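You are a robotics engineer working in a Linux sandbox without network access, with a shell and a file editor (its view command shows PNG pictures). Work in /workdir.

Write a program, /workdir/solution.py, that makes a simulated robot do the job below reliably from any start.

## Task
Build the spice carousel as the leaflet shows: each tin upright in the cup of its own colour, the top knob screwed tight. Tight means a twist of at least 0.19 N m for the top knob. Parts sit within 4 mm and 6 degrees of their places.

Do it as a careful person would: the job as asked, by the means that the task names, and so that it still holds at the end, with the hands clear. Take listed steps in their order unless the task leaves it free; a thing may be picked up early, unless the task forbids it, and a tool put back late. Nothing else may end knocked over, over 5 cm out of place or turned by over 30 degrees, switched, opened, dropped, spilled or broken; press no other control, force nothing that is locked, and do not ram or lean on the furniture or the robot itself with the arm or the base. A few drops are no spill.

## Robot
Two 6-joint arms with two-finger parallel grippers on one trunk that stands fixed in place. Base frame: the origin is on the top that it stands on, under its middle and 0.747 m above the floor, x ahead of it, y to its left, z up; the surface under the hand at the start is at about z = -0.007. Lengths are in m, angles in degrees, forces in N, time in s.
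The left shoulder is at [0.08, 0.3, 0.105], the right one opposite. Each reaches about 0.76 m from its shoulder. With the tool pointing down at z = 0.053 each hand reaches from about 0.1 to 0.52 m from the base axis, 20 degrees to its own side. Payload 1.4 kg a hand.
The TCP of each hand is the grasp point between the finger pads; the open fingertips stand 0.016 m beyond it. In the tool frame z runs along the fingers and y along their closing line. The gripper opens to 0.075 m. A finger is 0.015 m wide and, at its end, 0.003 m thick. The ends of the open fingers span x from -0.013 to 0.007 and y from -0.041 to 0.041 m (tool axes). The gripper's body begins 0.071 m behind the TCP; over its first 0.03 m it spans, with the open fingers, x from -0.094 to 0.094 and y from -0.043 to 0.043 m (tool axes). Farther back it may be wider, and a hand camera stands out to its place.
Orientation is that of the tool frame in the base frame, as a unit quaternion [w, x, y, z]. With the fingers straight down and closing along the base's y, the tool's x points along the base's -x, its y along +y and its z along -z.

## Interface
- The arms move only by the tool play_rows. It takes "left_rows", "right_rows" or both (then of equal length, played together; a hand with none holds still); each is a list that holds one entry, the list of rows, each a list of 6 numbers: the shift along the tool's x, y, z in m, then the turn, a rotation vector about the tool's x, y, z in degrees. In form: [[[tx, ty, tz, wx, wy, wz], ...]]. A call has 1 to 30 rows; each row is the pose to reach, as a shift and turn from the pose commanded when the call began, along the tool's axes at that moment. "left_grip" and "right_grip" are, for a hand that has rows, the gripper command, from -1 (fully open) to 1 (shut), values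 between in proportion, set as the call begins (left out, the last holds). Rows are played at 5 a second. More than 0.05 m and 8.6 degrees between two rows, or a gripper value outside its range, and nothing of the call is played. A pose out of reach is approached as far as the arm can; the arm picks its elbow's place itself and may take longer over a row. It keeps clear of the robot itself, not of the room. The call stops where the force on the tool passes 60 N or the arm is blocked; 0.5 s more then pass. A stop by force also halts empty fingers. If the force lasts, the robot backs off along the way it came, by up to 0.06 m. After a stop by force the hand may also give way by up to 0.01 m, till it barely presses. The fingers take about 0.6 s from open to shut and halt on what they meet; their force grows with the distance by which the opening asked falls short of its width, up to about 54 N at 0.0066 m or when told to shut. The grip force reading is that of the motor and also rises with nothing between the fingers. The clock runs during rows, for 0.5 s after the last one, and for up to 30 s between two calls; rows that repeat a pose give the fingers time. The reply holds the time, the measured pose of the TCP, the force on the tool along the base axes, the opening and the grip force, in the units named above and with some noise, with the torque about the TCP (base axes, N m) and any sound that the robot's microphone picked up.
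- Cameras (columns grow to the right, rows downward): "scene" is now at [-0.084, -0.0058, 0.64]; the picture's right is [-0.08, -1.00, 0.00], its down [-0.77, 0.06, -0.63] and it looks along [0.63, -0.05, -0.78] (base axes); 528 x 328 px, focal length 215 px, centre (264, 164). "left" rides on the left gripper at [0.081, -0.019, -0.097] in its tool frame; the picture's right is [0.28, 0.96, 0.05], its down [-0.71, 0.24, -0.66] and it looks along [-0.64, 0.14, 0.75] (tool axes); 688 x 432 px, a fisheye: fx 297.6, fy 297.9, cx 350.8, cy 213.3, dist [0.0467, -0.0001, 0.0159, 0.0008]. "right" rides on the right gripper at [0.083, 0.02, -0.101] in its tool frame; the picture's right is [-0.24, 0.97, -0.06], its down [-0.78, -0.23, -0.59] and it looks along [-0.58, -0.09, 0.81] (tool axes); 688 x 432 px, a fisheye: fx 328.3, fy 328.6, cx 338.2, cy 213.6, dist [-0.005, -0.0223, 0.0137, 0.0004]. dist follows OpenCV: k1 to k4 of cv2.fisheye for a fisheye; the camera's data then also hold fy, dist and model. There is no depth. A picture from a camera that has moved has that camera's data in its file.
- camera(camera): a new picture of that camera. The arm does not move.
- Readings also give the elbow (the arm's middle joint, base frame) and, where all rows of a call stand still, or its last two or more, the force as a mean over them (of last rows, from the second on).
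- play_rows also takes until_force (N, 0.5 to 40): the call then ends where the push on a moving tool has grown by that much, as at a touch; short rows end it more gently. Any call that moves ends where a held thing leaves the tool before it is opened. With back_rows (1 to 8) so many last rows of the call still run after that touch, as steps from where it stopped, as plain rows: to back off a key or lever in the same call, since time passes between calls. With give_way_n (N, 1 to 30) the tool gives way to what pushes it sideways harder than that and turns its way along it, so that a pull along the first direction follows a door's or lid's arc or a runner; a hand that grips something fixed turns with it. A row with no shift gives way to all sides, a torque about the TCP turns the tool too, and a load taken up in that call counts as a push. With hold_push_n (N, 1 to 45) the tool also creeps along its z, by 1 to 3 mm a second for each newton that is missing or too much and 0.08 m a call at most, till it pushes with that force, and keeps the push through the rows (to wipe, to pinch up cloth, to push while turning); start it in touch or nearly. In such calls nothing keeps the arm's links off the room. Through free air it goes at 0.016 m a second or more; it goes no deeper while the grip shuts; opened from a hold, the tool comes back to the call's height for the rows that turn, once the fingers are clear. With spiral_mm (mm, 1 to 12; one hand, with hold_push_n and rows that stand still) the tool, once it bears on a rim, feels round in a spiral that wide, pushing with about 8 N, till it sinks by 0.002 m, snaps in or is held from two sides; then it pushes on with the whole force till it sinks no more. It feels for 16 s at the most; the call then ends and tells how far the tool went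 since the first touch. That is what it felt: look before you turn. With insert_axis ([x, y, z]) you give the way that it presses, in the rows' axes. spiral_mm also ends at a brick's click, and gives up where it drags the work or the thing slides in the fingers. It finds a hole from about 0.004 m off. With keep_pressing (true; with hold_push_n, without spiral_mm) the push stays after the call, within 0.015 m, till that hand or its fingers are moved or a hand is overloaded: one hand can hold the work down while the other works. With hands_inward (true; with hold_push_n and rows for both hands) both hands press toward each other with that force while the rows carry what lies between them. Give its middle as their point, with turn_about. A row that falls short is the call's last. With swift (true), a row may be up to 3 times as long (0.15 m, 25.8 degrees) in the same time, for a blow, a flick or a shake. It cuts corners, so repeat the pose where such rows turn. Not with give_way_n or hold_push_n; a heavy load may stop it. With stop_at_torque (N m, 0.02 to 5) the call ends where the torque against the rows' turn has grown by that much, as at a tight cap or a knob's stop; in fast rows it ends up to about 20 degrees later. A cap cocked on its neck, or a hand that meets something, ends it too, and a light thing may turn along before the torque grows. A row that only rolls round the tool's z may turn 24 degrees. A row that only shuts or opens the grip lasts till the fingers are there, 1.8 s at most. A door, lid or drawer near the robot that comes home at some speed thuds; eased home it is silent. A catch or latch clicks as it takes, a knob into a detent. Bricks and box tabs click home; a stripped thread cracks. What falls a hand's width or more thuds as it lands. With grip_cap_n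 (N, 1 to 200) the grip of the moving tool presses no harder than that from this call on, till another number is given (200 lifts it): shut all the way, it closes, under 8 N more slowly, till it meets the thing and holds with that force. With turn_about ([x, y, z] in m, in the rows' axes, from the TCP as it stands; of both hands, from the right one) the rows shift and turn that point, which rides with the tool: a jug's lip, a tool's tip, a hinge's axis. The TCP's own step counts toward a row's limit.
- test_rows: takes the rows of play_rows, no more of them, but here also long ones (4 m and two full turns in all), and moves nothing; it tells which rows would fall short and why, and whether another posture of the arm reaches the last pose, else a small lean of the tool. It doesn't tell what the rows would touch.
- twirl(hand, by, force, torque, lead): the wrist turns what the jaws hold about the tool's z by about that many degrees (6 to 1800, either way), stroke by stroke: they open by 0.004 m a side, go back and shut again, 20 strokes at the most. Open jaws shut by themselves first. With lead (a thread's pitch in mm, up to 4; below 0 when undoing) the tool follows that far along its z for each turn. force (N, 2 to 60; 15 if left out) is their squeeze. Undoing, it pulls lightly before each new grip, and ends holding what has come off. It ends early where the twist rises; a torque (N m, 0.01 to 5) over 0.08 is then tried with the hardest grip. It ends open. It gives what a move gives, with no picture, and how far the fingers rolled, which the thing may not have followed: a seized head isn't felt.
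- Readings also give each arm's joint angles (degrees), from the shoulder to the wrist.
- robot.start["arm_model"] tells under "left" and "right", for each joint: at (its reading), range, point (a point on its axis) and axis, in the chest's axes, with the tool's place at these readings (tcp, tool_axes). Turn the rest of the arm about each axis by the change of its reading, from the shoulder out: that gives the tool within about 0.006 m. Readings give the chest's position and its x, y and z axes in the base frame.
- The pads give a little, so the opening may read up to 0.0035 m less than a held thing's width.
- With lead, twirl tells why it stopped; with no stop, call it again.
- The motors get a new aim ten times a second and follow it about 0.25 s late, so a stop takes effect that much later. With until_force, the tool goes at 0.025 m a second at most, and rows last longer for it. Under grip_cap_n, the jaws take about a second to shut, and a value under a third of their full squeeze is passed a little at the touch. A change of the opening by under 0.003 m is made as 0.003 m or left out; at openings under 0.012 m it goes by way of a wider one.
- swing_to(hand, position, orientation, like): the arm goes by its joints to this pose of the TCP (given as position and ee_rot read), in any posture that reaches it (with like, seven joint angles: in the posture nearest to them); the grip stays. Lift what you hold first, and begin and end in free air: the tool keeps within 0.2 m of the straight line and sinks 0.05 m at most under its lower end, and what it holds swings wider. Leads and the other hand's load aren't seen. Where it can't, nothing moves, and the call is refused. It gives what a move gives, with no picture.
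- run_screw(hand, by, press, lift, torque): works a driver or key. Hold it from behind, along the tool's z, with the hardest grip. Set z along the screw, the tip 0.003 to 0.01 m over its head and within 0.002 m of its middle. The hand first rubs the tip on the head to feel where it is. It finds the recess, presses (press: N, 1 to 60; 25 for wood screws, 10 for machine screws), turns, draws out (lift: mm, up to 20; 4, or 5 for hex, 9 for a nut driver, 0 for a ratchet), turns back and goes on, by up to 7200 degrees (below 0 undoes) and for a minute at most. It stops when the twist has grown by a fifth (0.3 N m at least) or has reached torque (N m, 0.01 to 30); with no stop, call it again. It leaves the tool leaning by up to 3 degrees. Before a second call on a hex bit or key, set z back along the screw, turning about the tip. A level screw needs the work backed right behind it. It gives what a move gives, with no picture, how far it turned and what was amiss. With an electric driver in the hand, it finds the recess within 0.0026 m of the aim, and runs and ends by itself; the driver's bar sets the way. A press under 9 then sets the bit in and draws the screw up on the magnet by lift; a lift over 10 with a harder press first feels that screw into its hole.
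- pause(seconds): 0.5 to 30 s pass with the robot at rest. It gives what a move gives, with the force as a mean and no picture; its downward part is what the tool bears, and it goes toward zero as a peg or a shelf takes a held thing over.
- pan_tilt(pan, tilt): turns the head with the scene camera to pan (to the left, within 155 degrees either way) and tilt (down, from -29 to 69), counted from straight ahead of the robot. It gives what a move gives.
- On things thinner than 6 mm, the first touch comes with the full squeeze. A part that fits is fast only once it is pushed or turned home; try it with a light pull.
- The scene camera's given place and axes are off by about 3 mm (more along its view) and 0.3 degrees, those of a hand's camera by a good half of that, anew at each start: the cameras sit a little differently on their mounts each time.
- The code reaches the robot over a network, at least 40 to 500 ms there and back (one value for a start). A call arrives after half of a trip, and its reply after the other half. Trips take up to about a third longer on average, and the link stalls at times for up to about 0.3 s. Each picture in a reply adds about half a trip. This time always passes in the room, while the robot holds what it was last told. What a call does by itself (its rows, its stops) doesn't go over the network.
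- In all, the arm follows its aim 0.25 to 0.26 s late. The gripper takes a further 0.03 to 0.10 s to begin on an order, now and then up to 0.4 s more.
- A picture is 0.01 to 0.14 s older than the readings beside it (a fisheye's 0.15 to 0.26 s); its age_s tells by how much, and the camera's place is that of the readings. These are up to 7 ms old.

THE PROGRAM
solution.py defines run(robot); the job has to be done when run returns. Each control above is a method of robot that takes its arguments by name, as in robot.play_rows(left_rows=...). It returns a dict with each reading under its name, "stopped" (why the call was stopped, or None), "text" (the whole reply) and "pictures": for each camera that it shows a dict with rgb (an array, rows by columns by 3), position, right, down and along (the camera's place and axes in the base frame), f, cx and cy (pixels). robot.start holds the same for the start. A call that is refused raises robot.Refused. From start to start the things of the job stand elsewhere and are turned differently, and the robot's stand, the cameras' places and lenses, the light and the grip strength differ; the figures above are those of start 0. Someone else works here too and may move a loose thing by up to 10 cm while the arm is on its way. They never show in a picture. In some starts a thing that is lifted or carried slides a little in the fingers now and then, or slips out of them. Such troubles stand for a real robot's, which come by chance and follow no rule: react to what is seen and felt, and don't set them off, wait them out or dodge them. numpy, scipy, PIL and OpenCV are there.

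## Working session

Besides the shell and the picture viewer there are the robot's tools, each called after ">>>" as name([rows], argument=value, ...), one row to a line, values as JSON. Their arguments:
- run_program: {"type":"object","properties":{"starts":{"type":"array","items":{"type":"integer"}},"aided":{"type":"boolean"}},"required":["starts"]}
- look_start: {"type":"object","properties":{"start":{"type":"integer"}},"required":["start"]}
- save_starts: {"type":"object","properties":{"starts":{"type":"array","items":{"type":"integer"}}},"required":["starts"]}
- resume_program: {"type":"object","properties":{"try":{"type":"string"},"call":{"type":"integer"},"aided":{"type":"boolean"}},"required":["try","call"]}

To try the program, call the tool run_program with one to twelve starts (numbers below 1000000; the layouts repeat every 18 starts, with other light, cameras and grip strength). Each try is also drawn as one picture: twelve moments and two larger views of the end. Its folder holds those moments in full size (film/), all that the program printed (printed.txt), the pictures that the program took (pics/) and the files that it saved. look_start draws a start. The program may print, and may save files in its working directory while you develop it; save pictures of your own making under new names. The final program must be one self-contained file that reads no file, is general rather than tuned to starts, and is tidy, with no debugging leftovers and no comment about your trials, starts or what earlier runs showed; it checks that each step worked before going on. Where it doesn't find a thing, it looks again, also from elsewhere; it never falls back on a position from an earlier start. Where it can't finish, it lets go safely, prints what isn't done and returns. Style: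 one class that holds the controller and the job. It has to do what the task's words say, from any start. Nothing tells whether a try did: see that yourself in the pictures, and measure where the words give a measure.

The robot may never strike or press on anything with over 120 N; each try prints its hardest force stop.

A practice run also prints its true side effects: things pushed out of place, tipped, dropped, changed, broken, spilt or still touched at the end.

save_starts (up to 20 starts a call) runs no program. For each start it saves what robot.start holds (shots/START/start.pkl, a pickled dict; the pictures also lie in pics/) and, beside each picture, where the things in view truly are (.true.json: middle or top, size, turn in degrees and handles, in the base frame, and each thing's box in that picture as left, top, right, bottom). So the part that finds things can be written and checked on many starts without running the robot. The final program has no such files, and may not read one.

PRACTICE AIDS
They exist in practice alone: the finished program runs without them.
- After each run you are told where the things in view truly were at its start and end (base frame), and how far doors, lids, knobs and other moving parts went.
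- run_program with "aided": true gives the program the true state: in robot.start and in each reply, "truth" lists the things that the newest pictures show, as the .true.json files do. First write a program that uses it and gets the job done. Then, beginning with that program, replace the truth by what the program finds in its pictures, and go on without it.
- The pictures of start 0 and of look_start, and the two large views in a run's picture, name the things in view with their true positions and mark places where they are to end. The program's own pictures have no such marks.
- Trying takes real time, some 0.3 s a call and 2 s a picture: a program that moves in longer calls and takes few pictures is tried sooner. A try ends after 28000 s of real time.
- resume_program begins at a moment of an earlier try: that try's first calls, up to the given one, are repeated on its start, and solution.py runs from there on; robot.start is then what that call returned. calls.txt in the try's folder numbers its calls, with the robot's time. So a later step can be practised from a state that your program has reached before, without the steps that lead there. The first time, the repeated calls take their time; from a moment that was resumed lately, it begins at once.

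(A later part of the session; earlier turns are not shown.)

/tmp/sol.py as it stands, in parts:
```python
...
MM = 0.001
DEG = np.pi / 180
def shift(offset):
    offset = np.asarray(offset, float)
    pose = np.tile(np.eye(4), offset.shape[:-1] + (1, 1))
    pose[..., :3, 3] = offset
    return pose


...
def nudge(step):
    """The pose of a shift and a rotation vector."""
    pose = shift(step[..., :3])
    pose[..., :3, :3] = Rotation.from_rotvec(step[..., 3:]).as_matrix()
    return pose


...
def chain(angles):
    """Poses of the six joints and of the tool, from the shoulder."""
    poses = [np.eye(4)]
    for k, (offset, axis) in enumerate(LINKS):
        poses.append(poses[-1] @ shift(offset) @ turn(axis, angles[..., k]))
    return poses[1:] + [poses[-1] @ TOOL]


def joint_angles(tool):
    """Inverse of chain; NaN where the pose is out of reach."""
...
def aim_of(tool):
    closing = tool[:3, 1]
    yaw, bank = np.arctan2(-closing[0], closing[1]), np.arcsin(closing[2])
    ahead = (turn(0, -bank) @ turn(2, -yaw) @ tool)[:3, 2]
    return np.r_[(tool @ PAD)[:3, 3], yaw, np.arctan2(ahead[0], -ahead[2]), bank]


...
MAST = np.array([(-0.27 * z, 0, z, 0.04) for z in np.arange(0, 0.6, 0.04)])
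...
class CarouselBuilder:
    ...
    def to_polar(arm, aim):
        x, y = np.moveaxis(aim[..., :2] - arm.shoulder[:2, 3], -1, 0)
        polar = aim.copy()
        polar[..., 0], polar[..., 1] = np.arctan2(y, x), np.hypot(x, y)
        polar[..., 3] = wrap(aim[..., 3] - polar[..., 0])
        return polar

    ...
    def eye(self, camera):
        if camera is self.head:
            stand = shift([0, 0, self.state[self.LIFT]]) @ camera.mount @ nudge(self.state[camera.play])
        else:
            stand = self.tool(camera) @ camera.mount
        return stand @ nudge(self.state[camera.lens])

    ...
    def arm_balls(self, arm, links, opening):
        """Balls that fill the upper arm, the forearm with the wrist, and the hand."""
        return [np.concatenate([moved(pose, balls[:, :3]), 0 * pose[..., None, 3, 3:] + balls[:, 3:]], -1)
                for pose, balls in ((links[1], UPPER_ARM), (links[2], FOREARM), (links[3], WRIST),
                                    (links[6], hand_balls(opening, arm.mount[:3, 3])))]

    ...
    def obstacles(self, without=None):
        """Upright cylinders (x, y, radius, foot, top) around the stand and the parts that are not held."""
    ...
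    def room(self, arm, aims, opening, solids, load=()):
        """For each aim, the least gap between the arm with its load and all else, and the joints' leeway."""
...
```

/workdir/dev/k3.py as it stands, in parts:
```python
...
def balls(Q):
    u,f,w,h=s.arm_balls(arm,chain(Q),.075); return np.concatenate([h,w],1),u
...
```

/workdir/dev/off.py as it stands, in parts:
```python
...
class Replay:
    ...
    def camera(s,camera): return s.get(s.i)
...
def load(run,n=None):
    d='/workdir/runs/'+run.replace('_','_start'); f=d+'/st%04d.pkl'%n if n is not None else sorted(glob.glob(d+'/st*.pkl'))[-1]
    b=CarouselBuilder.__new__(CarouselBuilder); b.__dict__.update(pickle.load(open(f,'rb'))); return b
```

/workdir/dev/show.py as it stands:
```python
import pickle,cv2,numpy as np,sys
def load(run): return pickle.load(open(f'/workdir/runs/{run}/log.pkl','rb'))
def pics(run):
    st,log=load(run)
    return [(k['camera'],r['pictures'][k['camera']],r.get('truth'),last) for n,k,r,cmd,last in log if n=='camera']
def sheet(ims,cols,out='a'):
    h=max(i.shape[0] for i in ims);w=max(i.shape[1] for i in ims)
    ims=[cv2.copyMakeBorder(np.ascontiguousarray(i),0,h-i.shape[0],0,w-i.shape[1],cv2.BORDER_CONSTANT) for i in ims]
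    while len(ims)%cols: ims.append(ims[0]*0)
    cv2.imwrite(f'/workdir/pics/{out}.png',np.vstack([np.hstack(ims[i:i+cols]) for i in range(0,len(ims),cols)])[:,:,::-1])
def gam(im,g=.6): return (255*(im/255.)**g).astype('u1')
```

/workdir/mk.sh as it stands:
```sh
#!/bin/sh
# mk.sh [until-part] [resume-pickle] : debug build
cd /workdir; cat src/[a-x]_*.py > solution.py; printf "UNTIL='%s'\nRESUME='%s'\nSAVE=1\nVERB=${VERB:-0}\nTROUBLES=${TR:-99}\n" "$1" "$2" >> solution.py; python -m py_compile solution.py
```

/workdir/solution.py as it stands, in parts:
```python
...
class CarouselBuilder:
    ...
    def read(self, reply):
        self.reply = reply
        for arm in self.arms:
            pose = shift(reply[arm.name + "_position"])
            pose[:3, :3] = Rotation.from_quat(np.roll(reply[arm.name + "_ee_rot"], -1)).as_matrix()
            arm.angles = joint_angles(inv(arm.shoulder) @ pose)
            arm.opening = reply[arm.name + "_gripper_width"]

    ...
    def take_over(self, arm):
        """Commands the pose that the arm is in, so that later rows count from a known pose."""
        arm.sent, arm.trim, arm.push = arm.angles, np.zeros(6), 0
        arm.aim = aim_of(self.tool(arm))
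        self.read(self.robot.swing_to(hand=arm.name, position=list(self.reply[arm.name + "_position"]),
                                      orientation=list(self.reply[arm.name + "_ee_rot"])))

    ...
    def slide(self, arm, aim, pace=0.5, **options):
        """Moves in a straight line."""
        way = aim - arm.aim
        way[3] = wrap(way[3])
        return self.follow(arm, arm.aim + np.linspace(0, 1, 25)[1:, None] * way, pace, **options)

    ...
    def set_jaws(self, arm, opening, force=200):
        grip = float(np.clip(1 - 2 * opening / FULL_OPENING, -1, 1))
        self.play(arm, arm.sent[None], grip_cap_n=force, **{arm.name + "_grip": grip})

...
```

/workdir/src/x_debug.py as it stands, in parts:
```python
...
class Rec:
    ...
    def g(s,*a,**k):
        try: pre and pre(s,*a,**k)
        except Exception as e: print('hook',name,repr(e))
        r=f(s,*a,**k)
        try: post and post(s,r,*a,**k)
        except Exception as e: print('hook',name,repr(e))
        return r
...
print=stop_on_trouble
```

```bash
cd /workdir && cat > dev/k8.py <<'E'
from off import *
import re,collections
T=pickle.load(open('/workdir/runs/033_start0/T.pkl','rb'))
b=load('032_57',0); b.state[2:]=0; b.state[1]=.005
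OK=[];NO=[];BD=[]
for side,path,q,t in T:
    if side<0: continue
    m=re.search(r'row (\d+): ([^;]*); short by ([\d.]+)',t)
    k=int(m[1])-1 if m else len(q)
    if k<5: continue
    OK+=list(q[3:k])
    if m:
        f=min(float(m[3])/.0108,1); NO.append(q[k]); BD.append(q[k]+(q[k-1]-q[k])*.5)
OK,NO,BD=map(np.array,(OK,NO,BD))
if __name__=='__main__':
  print(len(OK),len(NO))
  arm=b.left
  def pol(q): return np.array([b.to_polar(arm,aim_of(shift([0,0,.005])@arm.shoulder@p)) for p in chain(q)[6]])/[DEG,MM,MM,DEG,DEG,DEG]
  P=pol(BD); g=b.room(arm,np.array([aim_of(shift([0,0,.005])@arm.shoulder@p) for p in chain(BD)[6]]),.075,b.obstacles()[:7])[0]
  cam=(chain(BD)[6]@arm.mount)[:,:3,3]
  for i in np.argsort(-g)[:50]: print(P[i].round(),(BD[i]/DEG).round(),round(g[i]*1000),(cam[i]*1000).round())
  print(np.percentile(g,[0,10,25,50,75,90,100])*1000)
E
python dev/k8.py
```

```text
Traceback (most recent call last):
  File "/workdir/dev/k8.py", line 4, in <module>
    b=load('032_57',0); b.state[2:]=0; b.state[1]=.005
  File "/workdir/dev/off.py", line 40, in load
    b=CarouselBuilder.__new__(CarouselBuilder); b.__dict__.update(pickle.load(open(f,'rb'))); return b
                                                                              ~~~~^^^^^^^^
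FileNotFoundError: [Errno 2] No such file or directory: '/workdir/runs/032_start57/st0000.pkl'
```

```bash
cd /workdir && sed -i "s/b=load('032_57',0);/b=load('032_57'); b.left.barred=[];/" dev/k8.py && python dev/k8.py
```

```text
12007 296
[-74. 261.  84.  -7.  57.   0.] [-67. -47.  68.  11. -11.   7.] 28 [  38. -127.  -34.]
[-24. 209.  85.  24.  58.  -0.] [-52. -55.  67.  33.  42. -35.] 28 [  64. -101.  -35.]
[-45. 157.  20.  71.  44.   0.] [ -78.  -16.   57.   62.   42. -110.] 21 [   5. -181.  -70.]
[-69. 230.  13.  16.  30.  -0.] [-73. -22.  60.  24.   9. -17.] 21 [  -0. -130.  -45.]
[ 62. 168.  30. -71.  46.  -0.] [ 96. -14.  54.  64. -45. 110.] 20 [-51. 152. -64.]
[-58. 157.  35.  65.  44.   0.] [ -92.  -22.   57.   64.   44. -104.] 20 [ -39. -165.  -54.]
[ 46. 168.  70. -53.  56.  -0.] [ 91. -25.  55.  71. -55. 105.] 18 [-13. 122. -46.]
[-72. 137.  51.  68.  -8.   0.] [-51. -18.  48.  66.  -6. -47.] 18 [ -21. -141.   54.]
[ 63. 251.  33. -30.  42.   0.] [ 76. -25.  61.  21. -27.  34.] 18 [ 18. 141. -51.]
[-73. 157.  49. -64.  25.   0.] [-61. -30.  53.  61. -24.  75.] 15 [118. -62.   1.]
[ 62. 251.  66.  -3.  56.   0.] [ 65. -49.  72.  10.  -6.   4.] 14 [ 64. 104. -50.]
[-83. 178.  29. -66.  50.  -0.] [-47. -13.  55.  61. -49. 107.] 14 [123. -96. -74.]
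[ 29. 220.  54. -22.  51.   0.] [ 48. -47.  70.  24. -31.  29.] 13 [ 67.  76. -51.]
[-53. 241.  40. -10.  48.   0.] [-46. -41.  71.  14. -13.  12.] 11 [ 73. -86. -58.]
[ 41. 230.  37. -12.  45.   0.] [ 49. -42.  70.  18. -14.  14.] 11 [ 70.  76. -55.]
[ 47. 126.  43.  49.   4.  -0.] [ 56. -27.  53.  62.   2. -40.] 10 [111.  12.  31.]
[  1. 189.  29.  19.  44.  -0.] [-15. -52.  72.  31.  24. -27.] 9 [ 76. -56. -60.]
[-48. 126.  50. -60.   1.   0.] [-62. -26.  51.  65.  -1.  47.] 8 [ 94. -15.  42.]
[ 60. 137.  51.  62.  13.  -0.] [ 62. -32.  52.  63.  11. -60.] 8 [133.  44.  25.]
[ 17. 137.  18.  62.  23.  -0.] [  6. -34.  62.  56.  22. -72.] 8 [126. -71. -28.]
[ 66. 137.  49. -79.   4.   0.] [ 54. -28.  52.  65.  -4.  67.] 7 [-29. 129.  36.]
[ -7. 126.  16.  71.   1.  -0.] [  9. -26.  59.  56.   1. -56.] 7 [106. -92.   7.]
[-71. 116.  71.  57.  -5.   0.] [-53. -24.  46.  72.  -3. -38.] 7 [ -31. -108.   70.]
[ 49. 137.  63. -63.  18.   0.] [ 54. -35.  51.  67. -17.  67.] 6 [-15. 114.  27.]
[-77. 261.  13. -10.  32.   0.] [-75. -17.  58.  17.  -7.  11.] 6 [  36. -136.  -51.]
[-70. 147.  18.  59.  14.  -0.] [-70. -28.  58.  52.  12. -57.] 6 [ -49. -134.  -10.]
[-12. 137.  20. -64.  28.   0.] [  6. -34.  61.  58. -27.  80.] 6 [ 90.  79. -34.]
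[-79. 303.  99. -65.  -8.  -0.] [-90.  16.   3.  76.   7.  54.] 6 [  96. -250.  102.]
[ 12. 137.  50. -46.  26.   0.] [ 26. -42.  57.  60. -22.  57.] 5 [31. 80. -1.]
[ 65. 137.  39.  33.   5.  -0.] [ 71. -24.  52.  58.   2. -28.] 5 [85. 43. 25.]
[  4. 168.  34.  28.  47.  -0.] [-24. -54.  71.  43.  37. -46.] 5 [ 68. -69. -61.]
[  6. 126.  20. -65.   5.   0.] [ -4. -28.  58.  57.  -4.  55.] 5 [68. 79.  6.]
[-70.  95.  40.  35.  -2.   0.] [-58. -28.  55.  65.  -1. -23.] 5 [-37. -60.  35.]
[ 54. 137.  16. -78.  14.   0.] [ 53. -29.  59.  57. -13.  77.] 4 [-16. 137. -11.]
[ 15. 137.  51.  41.  32.  -0.] [ -6. -46.  60.  60.  28. -58.] 4 [ 78. -73. -12.]
[-60. 126.  47.  77. -10.   0.] [-33. -21.  51.  66.  -8. -50.] 4 [  13. -141.   52.]
[-33. 147.  84. -42.  59.  -0.] [ 26. -33.  58.  82. -58. 110.] 4 [ 75.  40. -39.]
[ -4. 126.  55.  71.  -1.   0.] [ 14. -27.  50.  67.  -1. -53.] 3 [113. -82.  50.]
[ 45. 241.  67. -13.  61.   0.] [ 60. -55.  76.  11. -24.  14.] 3 [ 70.  90. -60.]
[-42. 126.  42.  66.   1.  -0.] [-28. -27.  53.  63.   1. -52.] 3 [  28. -131.   33.]
[-63. 147.  38. -74.  38.  -0.] [-34. -23.  55.  68. -37. 106.] 3 [146. -35. -38.]
[ 60. 137.  66.  60.  26.  -0.] [ 45. -37.  52.  68.  25. -73.] 3 [138.  28.  15.]
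[ -8. 137.  50.  74.  19.  -0.] [-14. -32.  53.  66.  19. -80.] 3 [ 107. -122.   13.]
[ 42. 126.  27.  52.   2.  -0.] [ 54. -25.  55.  58.   1. -41.] 3 [115.   7.  18.]
[-40. 137.  10. -46.  11.   0.] [-43. -28.  61.  50.  -7.  42.] 2 [ 83.   6. -13.]
[-35. 137.  70. -62.  31.   0.] [-13. -36.  51.  71. -30.  83.] 2 [110.  41.  10.]
[ 14. 116.  70. -50.  10.   0.] [  9. -36.  50.  69.  -7.  44.] 2 [28. 69. 49.]
[ 15. 137.  56.  76.  31.   0.] [  -7.  -29.   52.   72.   31. -100.] 2 [150. -82.  -6.]
[ 35. 137.  62.  52.  30.  -0.] [ 15. -41.  55.  65.  29. -69.] 2 [121. -39.   2.]
[-49. 147.  23. -42.  20.   0.] [-43. -35.  61.  50. -15.  46.] 2 [ 83.  -3. -17.]
[-32.456 -12.67   -8.295  -4.4    -0.369   5.237  28.266]
```

```bash
cd /workdir && cat > dev/k9.py <<'E'
from k8 import *
arm=b.left
def pol(q): return np.array([b.to_polar(arm,aim_of(shift([0,0,.005])@arm.shoulder@p)) for p in chain(q)[6]])/[DEG,MM,MM,DEG,DEG,DEG]
R=[]
for run in ('032_start57','032_start59','032_start61','032_start64','030_start54'):
    L=pickle.load(open('/workdir/runs/%s/log.pkl'%run,'rb')); cmd=None
    for i,(nm,k,r) in enumerate(L):
        if nm=='swing_to' and k['hand']=='left':
            cmd=shift(k['position']); cmd[:3,:3]=Rotation.from_quat(np.roll(k['orientation'],-1)).as_matrix()
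        if nm=='play_rows' and 'left_rows' in k and cmd is not None:
            rows=np.array(k['left_rows'][0]); rows[:,3:]*=DEG; P=cmd@nudge(rows); cmd=P[-1]
            m=re.search(r'row (\d+): ([^;]*); short by ([\d.]+)',r['text'])
            if m:
                j=int(m[1])-1; q=joint_angles(inv(arm.shoulder)@P); R.append(q[j])
                print(run,i,pol(q)[j].round(),(q[j]/DEG).round(),(q[j-1]/DEG).round(),'nearest ok',(OK[norm((OK-q[j])[:,1:],axis=1).argmin()]/DEG).round(),r['left_gripper_width'])
P=pol(BD)
for i in np.argsort(-P[:,2])[:25]: print(P[i].round(),(BD[i]/DEG).round())
E
python dev/k9.py
```

```text
032_start57 79 [-39. 152. 113.  -7.  22.  -6.] [-30. -38.  42.  66. -11.  13.] [-34. -38.  43.  66.  -5.   4.] nearest ok [-77. -39.  44.  59.  -9.  18.] 0.0445
032_start57 85 [-39. 167. 119. -11.  27.  -5.] [-28. -39.  42.  62. -14.  17.] [-33. -40.  43.  62.  -8.   8.] nearest ok [ 16. -38.  43.  61. -10.  22.] 0.0445
032_start57 95 [-38. 174. 114. -24.  44.  -8.] [ -9. -45.  50.  59. -38.  41.] [ -7. -41.  48.  62. -42.  50.] nearest ok [ 85. -43.  50.  57. -34.  48.] 0.0446
032_start57 104 [-38. 182. 117. -24.  47.  -6.] [-10. -47.  51.  56. -39.  39.] [ -6. -41.  48.  61. -44.  53.] nearest ok [-18. -53.  49.  52. -37.  33.] 0.0446
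032_start57 113 [-39. 182. 113. -24.  47.  -5.] [-11. -47.  52.  55. -38.  39.] [ -8. -43.  50.  58. -42.  48.] nearest ok [-18. -53.  49.  52. -37.  33.] 0.0446
032_start57 121 [-39. 192. 122. -25.  49.  -3.] [-12. -48.  52.  52. -38.  38.] [ -9. -44.  50.  56. -43.  49.] nearest ok [-18. -53.  49.  52. -37.  33.] 0.0446
032_start57 133 [-38. 157.  77. -33.  40.  -8.] [ -7. -40.  54.  62. -39.  56.] [ -4. -34.  51.  65. -42.  68.] nearest ok [-53. -43.  53.  60. -40.  60.] 0.0446
032_start57 146 [-38. 148.  60. -32.  38. -10.] [ -6. -39.  58.  61. -38.  57.] [ -4. -35.  55.  63. -40.  66.] nearest ok [ 85. -42.  55.  60. -34.  61.] 0.0442
032_start57 157 [-38. 164.  65. -30.  43.  -7.] [ -7. -43.  60.  55. -40.  51.] [ -6. -40.  58.  57. -41.  57.] nearest ok [ 69. -46.  59.  51. -44.  55.] 0.0436
032_start57 167 [-38. 173.  65. -29.  45.  -6.] [ -8. -45.  61.  50. -40.  48.] [ -7. -43.  60.  52. -41.  52.] nearest ok [ 66. -44.  59.  47. -43.  52.] 0.0432
032_start59 150 [-58. 232.  69.  -2.  52.   1.] [-58. -51.  69.  21.  -1.   3.] [-51. -50.  68.  21. -13.  11.] nearest ok [-34. -55.  66.  20.  -4.   2.] 0.0263
032_start59 153 [-58. 235.  72.  -2.  52.   1.] [-57. -52.  69.  20.  -2.   3.] [-54. -51.  69.  20.  -7.   6.] nearest ok [-34. -55.  66.  20.  -4.   2.] 0.0263
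032_start59 156 [-58. 235.  71.  -2.  52.   1.] [-58. -52.  69.  20.  -1.   2.] [-55. -51.  69.  20.  -6.   6.] nearest ok [-34. -55.  66.  20.  -4.   2.] 0.0263
032_start59 159 [-58. 235.  71.  -2.  52.   1.] [-58. -52.  69.  20.  -1.   2.] [-55. -51.  69.  20.  -6.   6.] nearest ok [-34. -55.  66.  20.  -4.   2.] 0.0263
032_start59 162 [-58. 235.  71.  -2.  52.   1.] [-58. -52.  69.  20.  -1.   2.] [-55. -51.  69.  20.  -6.   6.] nearest ok [-34. -55.  66.  20.  -4.   2.] 0.0263
032_start59 165 [-58. 235.  71.  -2.  52.   1.] [-58. -52.  69.  20.  -1.   2.] [-55. -51.  69.  20.  -6.   6.] nearest ok [-34. -55.  66.  20.  -4.   2.] 0.0263
032_start59 168 [-58. 235.  71.  -2.  52.   1.] [-58. -52.  69.  20.  -1.   2.] [-55. -51.  69.  20.  -6.   6.] nearest ok [-34. -55.  66.  20.  -4.   2.] 0.0263
032_start59 171 [-58. 235.  71.  -2.  52.   1.] [-58. -52.  69.  20.  -1.   2.] [-55. -51.  69.  20.  -6.   6.] nearest ok [-34. -55.  66.  20.  -4.   2.] 0.0263
032_start59 174 [-58. 235.  71.  -2.  52.   1.] [-58. -52.  69.  20.  -1.   2.] [-55. -51.  69.  20.  -6.   6.] nearest ok [-34. -55.  66.  20.  -4.   2.] 0.0263
032_start59 177 [-58. 235.  71.  -2.  52.   1.] [-58. -52.  69.  20.  -1.   2.] [-55. -51.  69.  20.  -6.   6.] nearest ok [-34. -55.  66.  20.  -4.   2.] 0.0263
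032_start61 197 [-41. 220.  79.  19.  57.  -2.] [-60. -57.  70.  26.  30. -25.] [-66. -51.  68.  28.  39. -36.] nearest ok [-14. -50.  72.  29.  23. -27.] 0.0281
032_start64 197 [-67. 256.   4.  -2.  42.  -2.] [-63. -25.  70.   4.  -6.   3.] [-63. -25.  69.   3.  -6.   3.] nearest ok [ 64. -31.  67.  -2.  -5.   3.] 0.0271
[  4. 178. 185. -10.  61.   0.] [ 29. -66.  48.  53. -30.  19.]
[-22. 147. 168.  -8.  47.   0.] [ -8. -61.  43.  64. -16.  15.]
[ 23. 199. 160. -12.  56.   0.] [ 41. -59.  51.  46. -24.  18.]
[-79. 178. 160. -13.  49.   0.] [-62. -57.  46.  55. -22.  20.]
[-44. 189. 154. -22.  54.   0.] [-16. -54.  49.  54. -37.  35.]
[-25. 189. 149. -16.  49.   0.] [ -8. -54.  48.  52. -24.  23.]
[ 44. 168. 148.   2.  44.  -0.] [ 42. -58.  47.  57.   3.  -3.]
[ 57. 126. 147. -13.  37.   0.] [ 72. -58.  42.  71. -16.  23.]
[-20. 116. 145.  -5.  34.   0.] [-15. -57.  42.  73.  -6.   9.]
[ -1. 136. 144.  21.  53.  -0.] [-54. -58.  47.  80.  50. -64.]
[-92. 344. 143.  75.  11.  -0.] [-90.  16. -10.  81.  10. -73.]
[-87. 209. 141.   6.  59.  -0.] [-96. -63.  58.  37.  13.  -8.]
[ 15. 189. 136.  12.  51.  -0.] [  1. -59.  53.  48.  20. -17.]
[ -8. 178. 130.  13.  49.  -0.] [-24. -59.  53.  51.  21. -20.]
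[-69. 220. 129. -13.  50.   0.] [-58. -50.  53.  40. -18.  16.]
[ 17. 189. 129. -13.  41.   0.] [ 27. -49.  48.  52. -15.  18.]
[-30.  95. 129.  46.   1.  -0.] [-16. -33.  36.  86.   1. -33.]
[ 17. 220. 127.   2.  59.  -0.] [ 14. -62.  62.  32.   5.  -3.]
[  2. 220. 126.   3.  55.  -0.] [ -1. -58.  59.  34.   5.  -3.]
[-44.  95. 124.  52.  19.  -0.] [-52. -45.  40.  85.  17. -60.]
[-92. 344. 124. -61.  31.   0.] [-84.   8.   7.  63. -29.  66.]
[ 23. 209. 123.   1.  43.  -0.] [ 22. -48.  51.  44.   2.  -2.]
[ 58. 106. 122.  63.   7.  -0.] [ 67. -36.  38.  84.   6. -53.]
[-86. 220. 121.  -8.  50.   0.] [-79. -52.  56.  37. -12.  10.]
[-73.  95. 119. -47.   9.   0.] [-79. -39.  40.  83.  -6.  41.]
```

```bash
cd /workdir && ls runs/032_start56/film | head -20; cat > dev/k10.py <<'E'
from k8 import *
from scipy.optimize import least_squares
arm=b.left
def parts(q):
    links=[shift([0,0,.005])@arm.shoulder@p for p in chain(q)]
    return b.arm_balls(arm,links,.075)
u,f,w,h=parts(BD)
S7=b.obstacles()[:7]
def cyl(balls,solids):
    out = np.hypot(balls[..., :1] - solids[:, 0], balls[..., 1:2] - solids[:, 1]) - solids[:, 2]
    up = np.maximum(balls[..., 2:3] - solids[:, 4], solids[:, 3] - balls[..., 2:3])
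    return np.where((out > 0) & (up > 0), np.hypot(out, up), np.maximum(out, up)) - balls[..., 3:]
def bb(a,c): return norm(a[:,:,None,:3]-c[:,None,:,:3],axis=-1)-a[...,3:]-c[:,None,:,3]
A=np.concatenate([h,w,f],1)
G=np.concatenate([cyl(A,S7),np.pad(bb(h,u),((0,0),(0,A.shape[1]-h.shape[1]),(0,0)),constant_values=1),bb(A,MAST[None,:10])],2)
import collections
D=collections.defaultdict(list)
for i in range(len(G)):
    a,c=np.unravel_index(G[i].argmin(),G[i].shape); D[(int(a) if a>=100 else int(a//10*10),int(c))].append(round(G[i].min()*1000))
for k in sorted(D): print(k,sorted(D[k]))
print(h.shape, arm.mount[:3,3])
E
python dev/k10.py
```

```text
00_0s.png
01_15s.png
02_25s.png
03_32s.png
04_43s.png
05_48s.png
06_55s.png
07_63s.png
08_78s.png
09_84s.png
10_90s.png
11_92s.png
(0, 0) [-3]
(0, 4) [3, 15, 18]
(0, 6) [-1, 5, 10]
(0, 7) [-2]
(10, 6) [3]
(10, 7) [-1]
(20, 4) [-4, -3]
(20, 7) [-4, -3, -2, 0]
(30, 4) [1, 6]
(30, 6) [4]
(30, 7) [-7, -5, -4, -4]
(40, 0) [-12]
(40, 4) [0, 14]
(40, 6) [20]
(40, 7) [-9, -5]
(50, 0) [-10]
(50, 7) [-7, -7, -7, -1]
(60, 0) [-19]
(60, 4) [21]
(60, 7) [-8, -7, -7, -5, -4, -3, 0]
(70, 0) [-15]
(70, 7) [-8, -7, -7, -7, -7, -6, -5, -4, -4, -3, -1, -1, -1, 0, 1, 7]
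(80, 0) [-16]
(80, 7) [-5, -4, -4, -4, -3, -3, -2, -1, -1, 1, 1, 1, 2, 3]
(90, 0) [-1, 6]
(90, 7) [-6, -6, -6, -5, -5, -5, -4, -4, -4, -3, -3, -3, -2, -2, -1, -1, -1, -1, -1, 0, 0, 0, 0, 1, 1, 1, 1, 2, 2, 2, 2, 3, 3, 3, 4, 4, 4, 5, 5, 5, 6, 6, 7, 7, 8, 8, 8, 20]
(90, 17) [6]
(90, 19) [1]
(109, 7) [-7]
(111, 7) [-11, -10, -9, -5, -5, -4, -1, 1]
(119, 7) [-8]
(122, 7) [-9, -2]
(123, 7) [-7]
(124, 7) [-10, -7, -3, -2]
(125, 0) [-25]
(125, 4) [-26, -3, 4, 5, 9, 11, 24, 28, 28]
(125, 5) [-14, -12, -7]
(125, 6) [-9, -3, 3, 11, 13, 14, 18, 18]
(125, 7) [-17, -14, -14, -14, -14, -14, -13, -13, -13, -12, -12, -12, -11, -11, -11, -11, -11, -11, -11, -10, -10, -10, -10, -10, -10, -10, -10, -10, -10, -9, -9, -9, -9, -9, -8, -8, -8, -8, -8, -8, -8, -8, -8, -8, -8, -8, -8, -8, -8, -7, -7, -7, -7, -7, -7, -7, -7, -7, -7, -6, -6, -6, -6, -5, -5, -5, -5, -5, -4, -4, -4, -4, -4, -4, -3, -3, -3, -3, -3, -3, -3, -3, -2, -2, -2, -2, -1, -1, -1, -1, 0, 0, 1, 1, 1, 2, 2]
(125, 8) [-17, -16, -16, -15, -15, -14, -14, -13, -13, -13, -13, -12, -10, -10, -9, -9, -8, -8, -7, -7, -7, -7, -6, -4, -4, -3, -3, -2, -1, 1]
(125, 9) [-6]
(125, 17) [-26]
(125, 19) [-32]
(125, 20) [-31]
(296, 126, 4) [ 0.076 -0.016 -0.095]
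```

View /workdir/runs/032_start56/film.png

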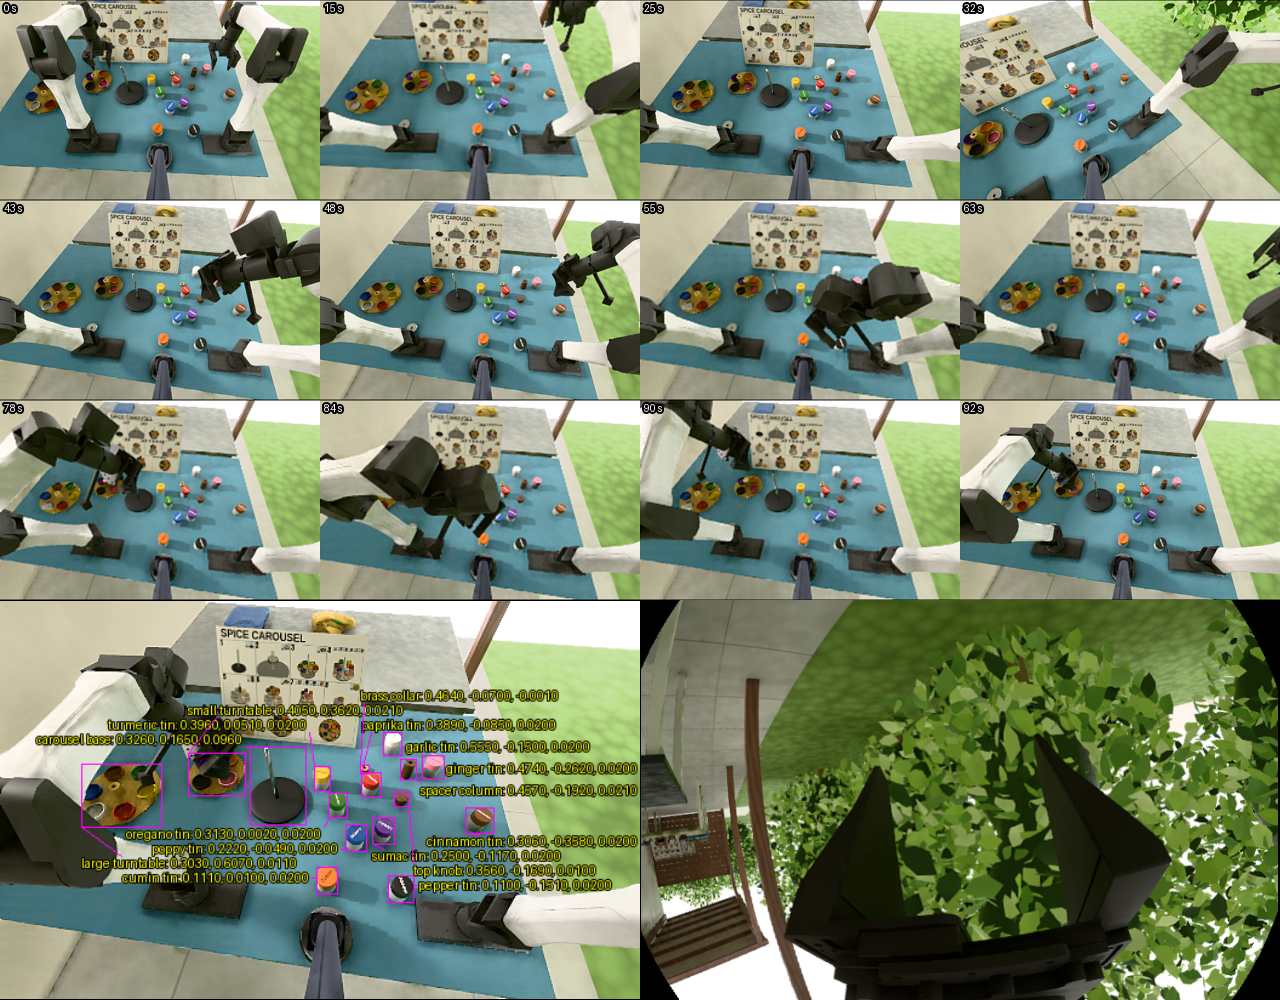

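```bash
cd /workdir && cat > dev/k11.py <<'E'
import io,contextlib
with contextlib.redirect_stdout(io.StringIO()):
    from k10 import *
from scipy.optimize import minimize
uo,fo,wo,ho=parts(OK); 
def rest(h,u): return np.minimum(bb(h,u).min((1,2)),np.minimum(bb(h,MAST[None,:10]).min((1,2)),cyl(h,S7[:1]).min((1,2))))
near=cyl(ho,S7[4:]).min((1,2))<.05; ho,uo=ho[near],uo[near]
r0,r1=rest(h,u),rest(ho,uo)
def gaps(x,h,r):
    S=np.array([(.06+x[6],.3+s*x[0],x[1],0,x[2]) for s in(-1,1)]+[(.06+x[6],.3+s*x[3],x[4],0,x[5]) for s in(-1,1)])
    return np.minimum(cyl(h,S).min((1,2)),r)
def cost(x):
    a=gaps(x,h,r0)+.006; c=np.minimum(gaps(x,ho,r1)+.006,0)
    return ((a**2).sum()+(c**2).sum())*1e6
x=np.array([.07,.05,.03,.04,.05,.05,0])
print(cost(x))
r=minimize(cost,x,method='Nelder-Mead',options=dict(maxfev=500,initial_simplex=np.vstack([x,x+.01*np.eye(7)]))); print(r.x,r.fun)
print(np.percentile(gaps(r.x,h,r0),[0,10,25,50,75,90,97,100])*1000)
x=np.array([.07,.06,.035,.04,.055,.06,0]);print(cost(x),np.percentile(gaps(x,h,r0),[0,10,25,50,75,90,97,100])*1000)
E
OMP_NUM_THREADS=1 python dev/k11.py
```

```text
17897.116829606457
[0.072 0.043 0.064 0.052 0.038 0.029 0.003] 10248.876770112403
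[-32.456 -12.501  -8.991  -5.421  -1.894   0.84    3.524   7.842]
17280.445744436547 [-33.917 -13.557  -9.394  -5.47   -1.357   1.624   6.018   8.739]
```

```bash
cd /workdir && cat > dev/k11.py <<'E'
import io,contextlib
with contextlib.redirect_stdout(io.StringIO()):
    from k10 import *
from scipy.optimize import minimize
uo,fo,wo,ho=parts(OK); 
near=np.minimum(cyl(ho,S7).min((1,2)),np.minimum(bb(ho,uo).min((1,2)),bb(ho,MAST[None,:10]).min((1,2))))<.04; ho,uo=ho[near],uo[near]
def gaps(x,h,u):
    h=h.copy(); h[:,-1,3]+=x[6]; u=u[:,:3].copy(); u[:,0,3]=x[3]; u[:,1,3]=x[4]
    S=np.array([(.06,.3+s*x[0],x[1],x[2]) for s in(-1,1)]+[(0,0,0,x[5])]+list(MAST[1:10]))
    return np.minimum(bb(h,S[None]).min((1,2)),bb(h,u).min((1,2)))
def cost(x):
    a=gaps(x,h,u); c=np.minimum(gaps(x,ho,uo),0)
    return ((a**2).sum()+(c**2).sum())*1e6
x=np.array([.072,.025,.045,.048,.04,.05,-.007])
print(cost(x))
r=minimize(cost,x,method='Nelder-Mead',options=dict(maxfev=300,initial_simplex=np.vstack([x,x+.006*np.eye(7)]))); print(r.x*1000,r.fun)
print(np.percentile(gaps(r.x,h,u),[0,3,10,25,50,75,90,97,100])*1000)
x=r.x.copy();x[6]=0;print(np.percentile(gaps(x,h,u),[0,3,10,25,50,75,90,97,100])*1000)
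E
OMP_NUM_THREADS=1 python dev/k11.py
```

```text
11597.87936317403
[72.351 29.98  47.355 48.5   42.152 61.354 -8.052] 9865.92400911089
[-24.404  -8.073  -5.426  -2.654   0.744   3.46    7.146   9.451  16.089]
[-32.456 -14.044 -10.394  -6.698  -3.4     0.436   3.301   7.561  12.593]
```

```bash
cd /workdir && cat > dev/kn2.py <<'E'
import pickle,sys,numpy as np
for run in sys.argv[1].split('+'):
    L=pickle.load(open('/workdir/runs/%s/log.pkl'%run.replace('_','_start'),'rb')); o=[]
    S=[i for i,l in enumerate(L) if 'stop_at_torque' in l[1]]
    h='left' if 'left_rows' in L[S[0]][1] else 'right'
    print(run,'strokes',len(S),'idle/end',[(L[i-1][2][h+'_torque'][2],L[i][2][h+'_torque'][2]) for i in S[-7:]])
    for i in range(S[-int(sys.argv[2])]-1,len(L)):
        n,k,r=L[i]
        t=[t for t in r.get('truth') or [] if t['name']=='top knob']; b=[t for t in r.get('truth') or [] if t['name']=='carousel base']
        if h+'_torque' in r and r[h+'_gripper_force']>8: o.append('%d:%.2f/%s/%s%s'%(i,r[h+'_torque'][2],'%.0f'%t[0]['yaw'] if t else '','%.0f'%b[0]['yaw'] if b else '','S' if r['stopped'] else ''))
    print(*o)
E
python dev/kn2.py 032_67+032_58+032_54 1; python dev/lg.py 032_54+032_58+032_67 | grep -E "===|knob" | sed -E 's/pick //; s/ d[0-9]+( d[0-9]+){3,}( d[0-9]+)/ ..\2/g' | cut -c1-900
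```

```text
032_67 strokes 16 idle/end [(0.01, 0.03), (-0.03, 0.02), (-0.05, 0.03), (0.04, 0.03), (-0.03, 0.06), (0.06, 0.06), (-0.03, -0.11)]
718:-0.03//-111 719:-0.11//-111S 720:0.01//-111 721:0.03//-111 722:0.18//-111 723:0.14//-111 724:0.15//-111 725:0.14//-111 726:0.17//-111 727:0.16//-111 728:0.19//-111 729:0.24//-111 730:0.23//-111 731:0.21//-111 732:0.28//-111 733:0.17//-111 734:0.16//-111 735:0.22//-111 736:0.26//-111 737:0.28//-111 738:0.31//-111 739:0.33//-111
032_58 strokes 20 idle/end [(-0.05, 0.02), (-0.02, -0.01), (-0.05, 0.02), (-0.02, -0.01), (0.0, 0.06), (0.02, -0.04), (0.02, -0.14)]
767:0.02/85/-94 768:-0.14/15/-94S 769:0.04/15/-94 770:0.03/15/-94 771:0.18/15/-94 772:0.12/14/-94 773:0.12/12/-94 774:0.11/11/-94 775:0.11/10/-94 776:0.16/8/-94 777:0.12/7/-94 778:0.20/6/-94 779:0.17/5/-94 780:0.45/4/-94 781:0.50/4/-95
032_54 strokes 24 idle/end [(0.01, 0.01), (-0.01, 0.02), (0.02, 0.06), (-0.02, 0.02), (-0.03, 0.02), (-0.02, 0.08), (0.0, -0.11)]
937:0.00/-97/-108 938:-0.11/-164/-108S 939:-0.04/-164/-108 940:0.03/-164/-108 941:0.15/-165/-108 942:0.11/-166/-108 943:0.10/-167/-108 944:0.33/-168/-108 945:0.29/-168/-109 946:0.34/-168/-109 947:0.28/-169/-110 948:0.31/-169/-110 949:0.36/-169/-110 950:0.41/-169/-110
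=== 032_54 inspR tg(r paprika T) inspR inspR inspL tg(l paprika T) inspL inspL inspL inspL
704 right knob (579 -130 25)(20 30 0) tg(s base F) s.77#138 <720 set_down right knob> tg(s base F) s.71#141 c2(117 -331)t3 s.68#142
731 left knob (500 -131 25)(-40 44 0) s.83#144 | 745 ins(381 198 211)(-20 44 0) s.65#147 tg(l base T) c3(0 0)t4 d2 s.63#148 tg(l base T) c5(2 -2)t2 d-1 s.57#149 tg(l base T) c5(-1 0)t2 d2 s.63#150 tg(l base T) c4(1 0)t1 d-0 s.62#151 tg(l base T) c4(-2 -3)t0 d-0 s.69#152 tg(l base T) c5(-1 1)t0 d2 d5 <793 0.04 -0.03 0.02 0.03 0.0 0.01 0.0 0.04 0.0 -0.01 -0.01 0.0 -0.02 0.04 0.02 0.01 0.01 -0.01 0.02 -0.02 -0.03 -0.02 0.0 !! STOP stopped in row 12 (left > T[0.15 0.11 0.1 0.33 0.29 0.34 0.28 0.31 0.36 0.41 ] <953 review knob> inspL s.55#178 inspL s.52#180 <961 The carousel is built.> <961 END real 2997 sim 1799 cpu 40>
=== 032_58 inspR tg(r paprika T) inspR inspR inspL tg(l paprika T) inspL inspL inspR inspR
611 left knob (328 -183 25)(-60 38 0) s.77#128 | 625 ins(300 113 206)(-40 38 -0) s.61#131 tg(l base T) c7(0 0)t0 d1 s.61#132 tg(l base T) c5(0 -1)t0 d1 s.59#133 tg(l base T) c3(-2 1)t1 d3 d4 <653 -0.01 -0.05 -0.04 -0.04 -0.02 0.01 -0.02 -0.03 0.0 -0.03 -0.01 0.0 -0.05 -0.02 -0.05 -0.02 0.0 0.02 0.02 !! STOP stopped in row 13 (left hand): the to> T[0.18 0.12 0.12 0.11 0.11 0.16 0.12 0.2 0.17 0.45 0.5 ] <784 review knob> inspL s.59#155 inspL s.53#157 <792 The carousel is built.> <792 END real 2254 sim 1557 cpu 39>
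=== 032_67 inspR tg(r paprika T) inspR inspR inspL tg(l paprika T) inspL inspL inspL inspL
606 left knob (71 -81 25)(-170 44 0) s.69#131 | 617 ins(337 189 200)(-20 44 -0) s.43#134 c3 d5 d9 <628 -0.03 -0.03 -0.02 0.03 -0.04 -0.03 -0.03 0.0 0.01 -0.03 -0.05 0.04 -0.03 0.06 -0.03 !! STOP stopped in row 7 (left hand): the torque grew by the amoun> T[0.18 0.14 0.15 0.14 0.17 0.16 0.19 0.24 0.23 0.21 0.28 0.17 0.16 0.22 0.26 0.28 0.31 0.33 ] <742 review knob> inspL s.51#152 inspL s.60#154 <750 The carousel is built.> <750 END real 1950 sim 1429 cpu 35>
```

```bash
cd /workdir && ls runs/032_start67/st06* runs/032_start54/st07* && cat > dev/exp2.py <<'E'
def build(s):
    arm=s.left; s.read(s.robot.start); s.take_over(arm)
    def show():
        T=s.robot.T; print('%.2f/%s/%s/%.0f'%(s.reply['left_torque'][2],T.get('knob',{}).get('yaw'),T.get('base',{}).get('yaw'),s.reply['left_ft_force'][2]),end=' ')
    s.robot.camera(camera='left'); s.set_jaws(arm,0,45)
    for push,n in ((0,PRE),(12,30)):
        arm.push=push; s.slide(arm,arm.aim); print('\npush',push,end=' '); show()
        for i in range(n):
            s.slide(arm,arm.aim-[0,0,0,DEG,0,0]); show()
            if s.reply['left_torque'][2]>1.0: break
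    print('\nback')
    for i in range(14):
        s.slide(arm,arm.aim+[0,0,0,2*DEG,0,0]); show()
CarouselBuilder.build=build
E
sh mk.sh "" /workdir/runs/032_start54/st0745.pkl; cat dev/exp2.py >> solution.py; echo "PRE=0" >> solution.py
```

```text
runs/032_start54/st0704.pkl
runs/032_start54/st0720.pkl
runs/032_start54/st0731.pkl
runs/032_start54/st0745.pkl
runs/032_start67/st0606.pkl
runs/032_start67/st0617.pkl
```

>>> resume_program(try="032_start54", call=940, aided=true)

```text
start 54: the program ran to its end; ended at 1824 s after 49 calls; force stops 0; side effects: wj spice knob is still touched; picture: runs/034_start54/film.png
truly, at the start (base frame, m): carousel base middle [0.385, 0.194, 0.095], turned -108.0 degrees; ball race middle [0.099, 0.143, -0.001], turned -8.0 degrees; paprika tin middle [0.22, -0.112, 0.021], turned 116.0 degrees; turmeric tin middle [0.138, 0.063, 0.021], turned 134.0 degrees; oregano tin middle [0.288, -0.291, 0.021], turned -60.0 degrees; cinnamon tin middle [0.465, 0.016, 0.021], turned 67.0 degrees; poppy tin middle [0.38, -0.016, 0.021], turned 176.0 degrees; garlic tin middle [0.333, -0.195, 0.021], turned 26.0 degrees; large turntable middle [0.411, 0.57, 0.011], turned 119.0 degrees; cumin tin middle [0.48, 0.106, 0.021], turned 108.0 degrees; sumac tin middle [0.459, -0.138, 0.021], turned -69.0 degrees; pepper tin middle [0.227, 0.146, 0.021], turned 146.0 degrees; ginger tin middle [0.325, 0.079, 0.021], turned 144.0 degrees; small turntable middle [0.478, 0.339, 0.021], turned -92.0 degrees; spacer column middle [0.295, -0.071, 0.021], turned 151.0 degrees; brass collar middle [0.346, -0.096, -0.001], turned 178.0 degrees
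truly, at the end (base frame, m): paprika tin middle [0.414, 0.269, 0.056], turned 158.0 degrees; turmeric tin middle [0.341, 0.261, 0.056], turned -133.0 degrees; oregano tin middle [0.311, 0.194, 0.056], turned -16.0 degrees; cinnamon tin middle [0.354, 0.134, 0.056], turned 69.0 degrees; poppy tin middle [0.428, 0.141, 0.056], turned -172.0 degrees; large turntable middle [0.384, 0.201, 0.041], turned 36.0 degrees; cumin tin middle [0.364, 0.155, 0.148], turned 32.0 degrees; sumac tin middle [0.431, 0.18, 0.148], turned -44.0 degrees; pepper tin middle [0.404, 0.248, 0.148], turned 100.0 degrees; ginger tin middle [0.338, 0.223, 0.148], turned 159.0 degrees; small turntable middle [0.384, 0.201, 0.142], turned -159.0 degrees; brass collar middle [0.384, 0.202, 0.176], turned -179.0 degrees; top knob middle [0.385, 0.202, 0.202], turned -160.0 degrees; leaflet middle [0.672, 0.172, 0.126], turned -95.0 degrees
```

```bash
cd /workdir && cat runs/034_start54/out.txt
```

```text
push 0 -0.04/None/-108.0/1 
push 12 -0.05/None/-108.0/12 0.04/None/-108.0/11 0.04/None/-108.0/11 0.05/None/-108.0/11 0.15/None/-108.0/11 0.15/None/-108.0/11 0.40/None/-108.0/12 0.60/None/-109.0/12 0.59/None/-109.0/11 0.57/None/-110.0/11 0.57/None/-110.0/12 0.65/None/-110.0/12 0.58/None/-111.0/13 0.70/None/-112.0/11 0.67/None/-113.0/10 0.59/None/-113.0/12 0.67/None/-114.0/12 0.69/None/-114.0/12 0.70/None/-115.0/12 0.61/None/-116.0/12 0.86/None/-116.0/10 0.83/None/-117.0/11 0.78/None/-118.0/12 0.79/None/-118.0/13 0.62/None/-119.0/13 0.72/None/-120.0/12 0.69/None/-121.0/12 0.76/None/-121.0/13 0.82/None/-122.0/13 0.78/None/-123.0/10 0.77/None/-124.0/12 
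back
0.20/None/-124.0/12 -0.08/None/-124.0/12 -0.03/None/-124.0/12 -0.12/None/-124.0/12 -0.08/None/-124.0/13 -0.02/None/-124.0/12 -0.08/None/-124.0/12 -0.02/None/-124.0/11 -0.01/None/-124.0/13 -0.07/None/-124.0/13 -0.08/None/-124.0/13 -0.04/None/-124.0/12 0.01/None/-124.0/10 -0.02/None/-124.0/11 END real 262 sim 1824 cpu 2
```

```bash
cd /workdir && for r in 54 58 67; do echo == $r; awk '/insert.*knob/{f=1} f' runs/032_start$r/out.txt | grep -E " h |creep|spot|STEP" | head -24 | cut -c1-150; done; python - <<'E'
import pickle
for r in (54,58,67):
    L=pickle.load(open('/workdir/runs/032_start%d/log.pkl'%r,'rb'))
    Z=[(i,t['centre'][2]) for i,l in enumerate(L) for t in l[2].get('truth') or [] if t['name']=='top knob' and ('stop_at_torque' in l[1] or i>len(L)-5)]
    print(r,[round(z*1000) for i,z in Z])
E
```

```text
== 54
 749 1367   spot knob 0.65 #147 E(-0.8 2.7 0.4)t0 (-2 -0 21)(0 48 1)
 752 1372   creep 3 lag (-0.1 0.5 0.1) TRUE(0.0 0.0)t4
 753 1374    h (9.8) depth (2.0) lag (0.2 0.8 6.9) F [-1.4, -0.2, 2.3] (382 195 211)t0 (382 195 95)t0
 755 1375   spot knob 0.63 #148 E(-0.6 3.1 -0.3)t1 (-2 -0 21)(-0 48 0)
 760 1382   creep 5 lag (0.5 0.1 -0.1) TRUE(2.0 -2.0)t2
 761 1384    h (12.8) depth (-1.0) lag (3.3 -0.4 10.0) F [0.0, 0.4, 1.5] (387 192 214)t3 (382 195 95)t0
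 763 1385   spot knob 0.57 #149 E(0.6 3.0 -0.6)t2 (-2 -0 21)(0 48 0)
 768 1392   creep 5 lag (0.3 -0.0 0.8) TRUE(-1.0 0.0)t2
 769 1393    h (9.7) depth (2.2) lag (1.7 -0.5 6.8) F [-1.0, -0.2, 1.9] (382 195 211)t0 (382 195 95)t0
 771 1395   spot knob 0.63 #150 E(-0.1 3.0 0.2)t1 (-2 -0 21)(-0 48 0)
 775 1400   creep 4 lag (0.2 -0.2 0.2) TRUE(1.0 0.0)t1
 776 1402    h (12.7) depth (-0.8) lag (2.8 -1.5 9.8) F [-0.4, 0.6, 3.2] (386 194 214)t3 (382 195 95)t0
 778 1404   spot knob 0.62 #151 E(0.9 2.7 0.1)t1 (-3 -0 21)(-0 47 0)
 782 1409   creep 4 lag (-0.2 -0.5 -0.5) TRUE(-2.0 -3.0)t0
 783 1411    h (12.4) depth (-0.6) lag (3.0 -1.3 9.5) F [0.1, 0.4, 2.1] (383 191 214)t2 (382 195 95)t0
 785 1413   spot knob 0.69 #152 E(1.0 3.5 0.3)t1 (-3 -0 21)(-0 47 0)
 790 1419   creep 5 lag (-0.3 0.3 -0.0) TRUE(-1.0 1.0)t0
 791 1421    h (9.3) depth (2.5) lag (1.1 -0.2 6.4) F [0.7, -0.1, 3.2] (382 195 211)t0 (382 195 95)t0
-0.02  793 1425    h (5.9) depth (5.9) lag (1.6 -0.1 5.0) F [0.1, -1.0, 1.1] (382 195 211)t0 (382 195 95)t0
0.15 0.11 0.1 0.33 0.29 0.34 0.28 0.31 0.36 0.41  953 1778 STEP knob size 0.985 cpu 40
 957 1783   spot knob 0.55 #178 E(0.4 2.8 0.4)t0 off(0.0 0.6 0.9)0.5
 961 1789   spot knob 0.52 #180 E(0.3 2.9 0.2)t0 off(-0.0 0.5 0.8)0.7
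== 58
 629 1181   spot knob 0.61 #131 E(-0.7 1.9 -2.2)t0 (-1 -0 22)(0 38 -0)
 636 1190   creep 7 lag (0.5 -0.1 0.3) TRUE(0.0 0.0)t0
 637 1192    h (10.0) depth (1.4) lag (0.4 -0.3 7.6) F [-0.7, -0.2, 2.1] (303 110 209)t1 (303 110 96)t0
 639 1193   spot knob 0.61 #132 E(-1.0 2.1 -1.7)t0 (-1 -0 22)(0 38 0)
 644 1200   creep 5 lag (0.2 0.0 -0.1) TRUE(0.0 -1.0)t0
 645 1202    h (10.3) depth (1.1) lag (-0.1 0.7 7.8) F [-1.4, 0.4, 1.8] (303 109 209)t2 (303 110 96)t0
 647 1203   spot knob 0.59 #133 E(-0.5 2.4 -1.9)t1 (-1 -0 22)(0 38 0)
 650 1208   creep 3 lag (0.0 -0.2 -0.1) TRUE(-2.0 1.0)t1
 651 1210    h (7.5) depth (3.9) lag (2.0 -1.2 5.0) F [0.7, -0.1, 0.6] (303 110 206)t0 (303 110 96)t0
-0.02  653 1216    h (7.4) depth (4.0) lag (2.3 -1.7 6.9) F [0.5, 0.6, 0.9] (303 110 206)t0 (303 110 96)t0
0.18 0.12 0.12 0.11 0.11 0.16 0.12 0.2 0.17 0.45 0.5  784 1537 STEP knob size 0.948 cpu 38
 788 1541   spot knob 0.59 #155 E(-2.4 1.8 -1.4)t0 off(0.4 0.2 -0.2)0.7
 792 1546   spot knob 0.53 #157 E(-2.4 1.8 -1.3)t0 off(0.4 0.2 -0.2)0.8
== 67
 622 1128   spot knob 0.43 #134  (-1 -1 22)(0 46 0)
 625 1133   creep 3 lag (0.1 0.4 0.3) 
 626 1135    h (5.3) depth (5.8) lag (0.9 -0.3 3.2) F [0.3, -0.7, 1.5] (336 189 89)t0
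0.0  628 1140    h (1.7) depth (9.4) lag (1.1 0.1 1.6) F [-0.5, -0.3, 0.2] (336 189 89)t0
0.18 0.14 0.15 0.14 0.17 0.16 0.19 0.24 0.23 0.21 0.28 0.17 0.16 0.22 0.26 0.28 0.31 0.33  742 1408 STEP knob size 0.925 cpu 35
 746 1413   spot knob 0.51 #152  off(0.2 0.5 -0.2)3.5
 750 1419   spot knob 0.60 #154  off(0.3 0.6 -0.1)3.4
54 [211, 210, 210, 210, 209, 209, 208, 208, 208, 207, 207, 206, 206, 206, 205, 205, 205, 204, 204, 203, 203, 203, 202, 202, 202, 202, 202, 202]
58 [206, 205, 205, 204, 204, 204, 203, 203, 202, 202, 202, 201, 201, 200, 200, 200, 199, 199, 198, 198, 198, 198, 198, 198]
67 []
```

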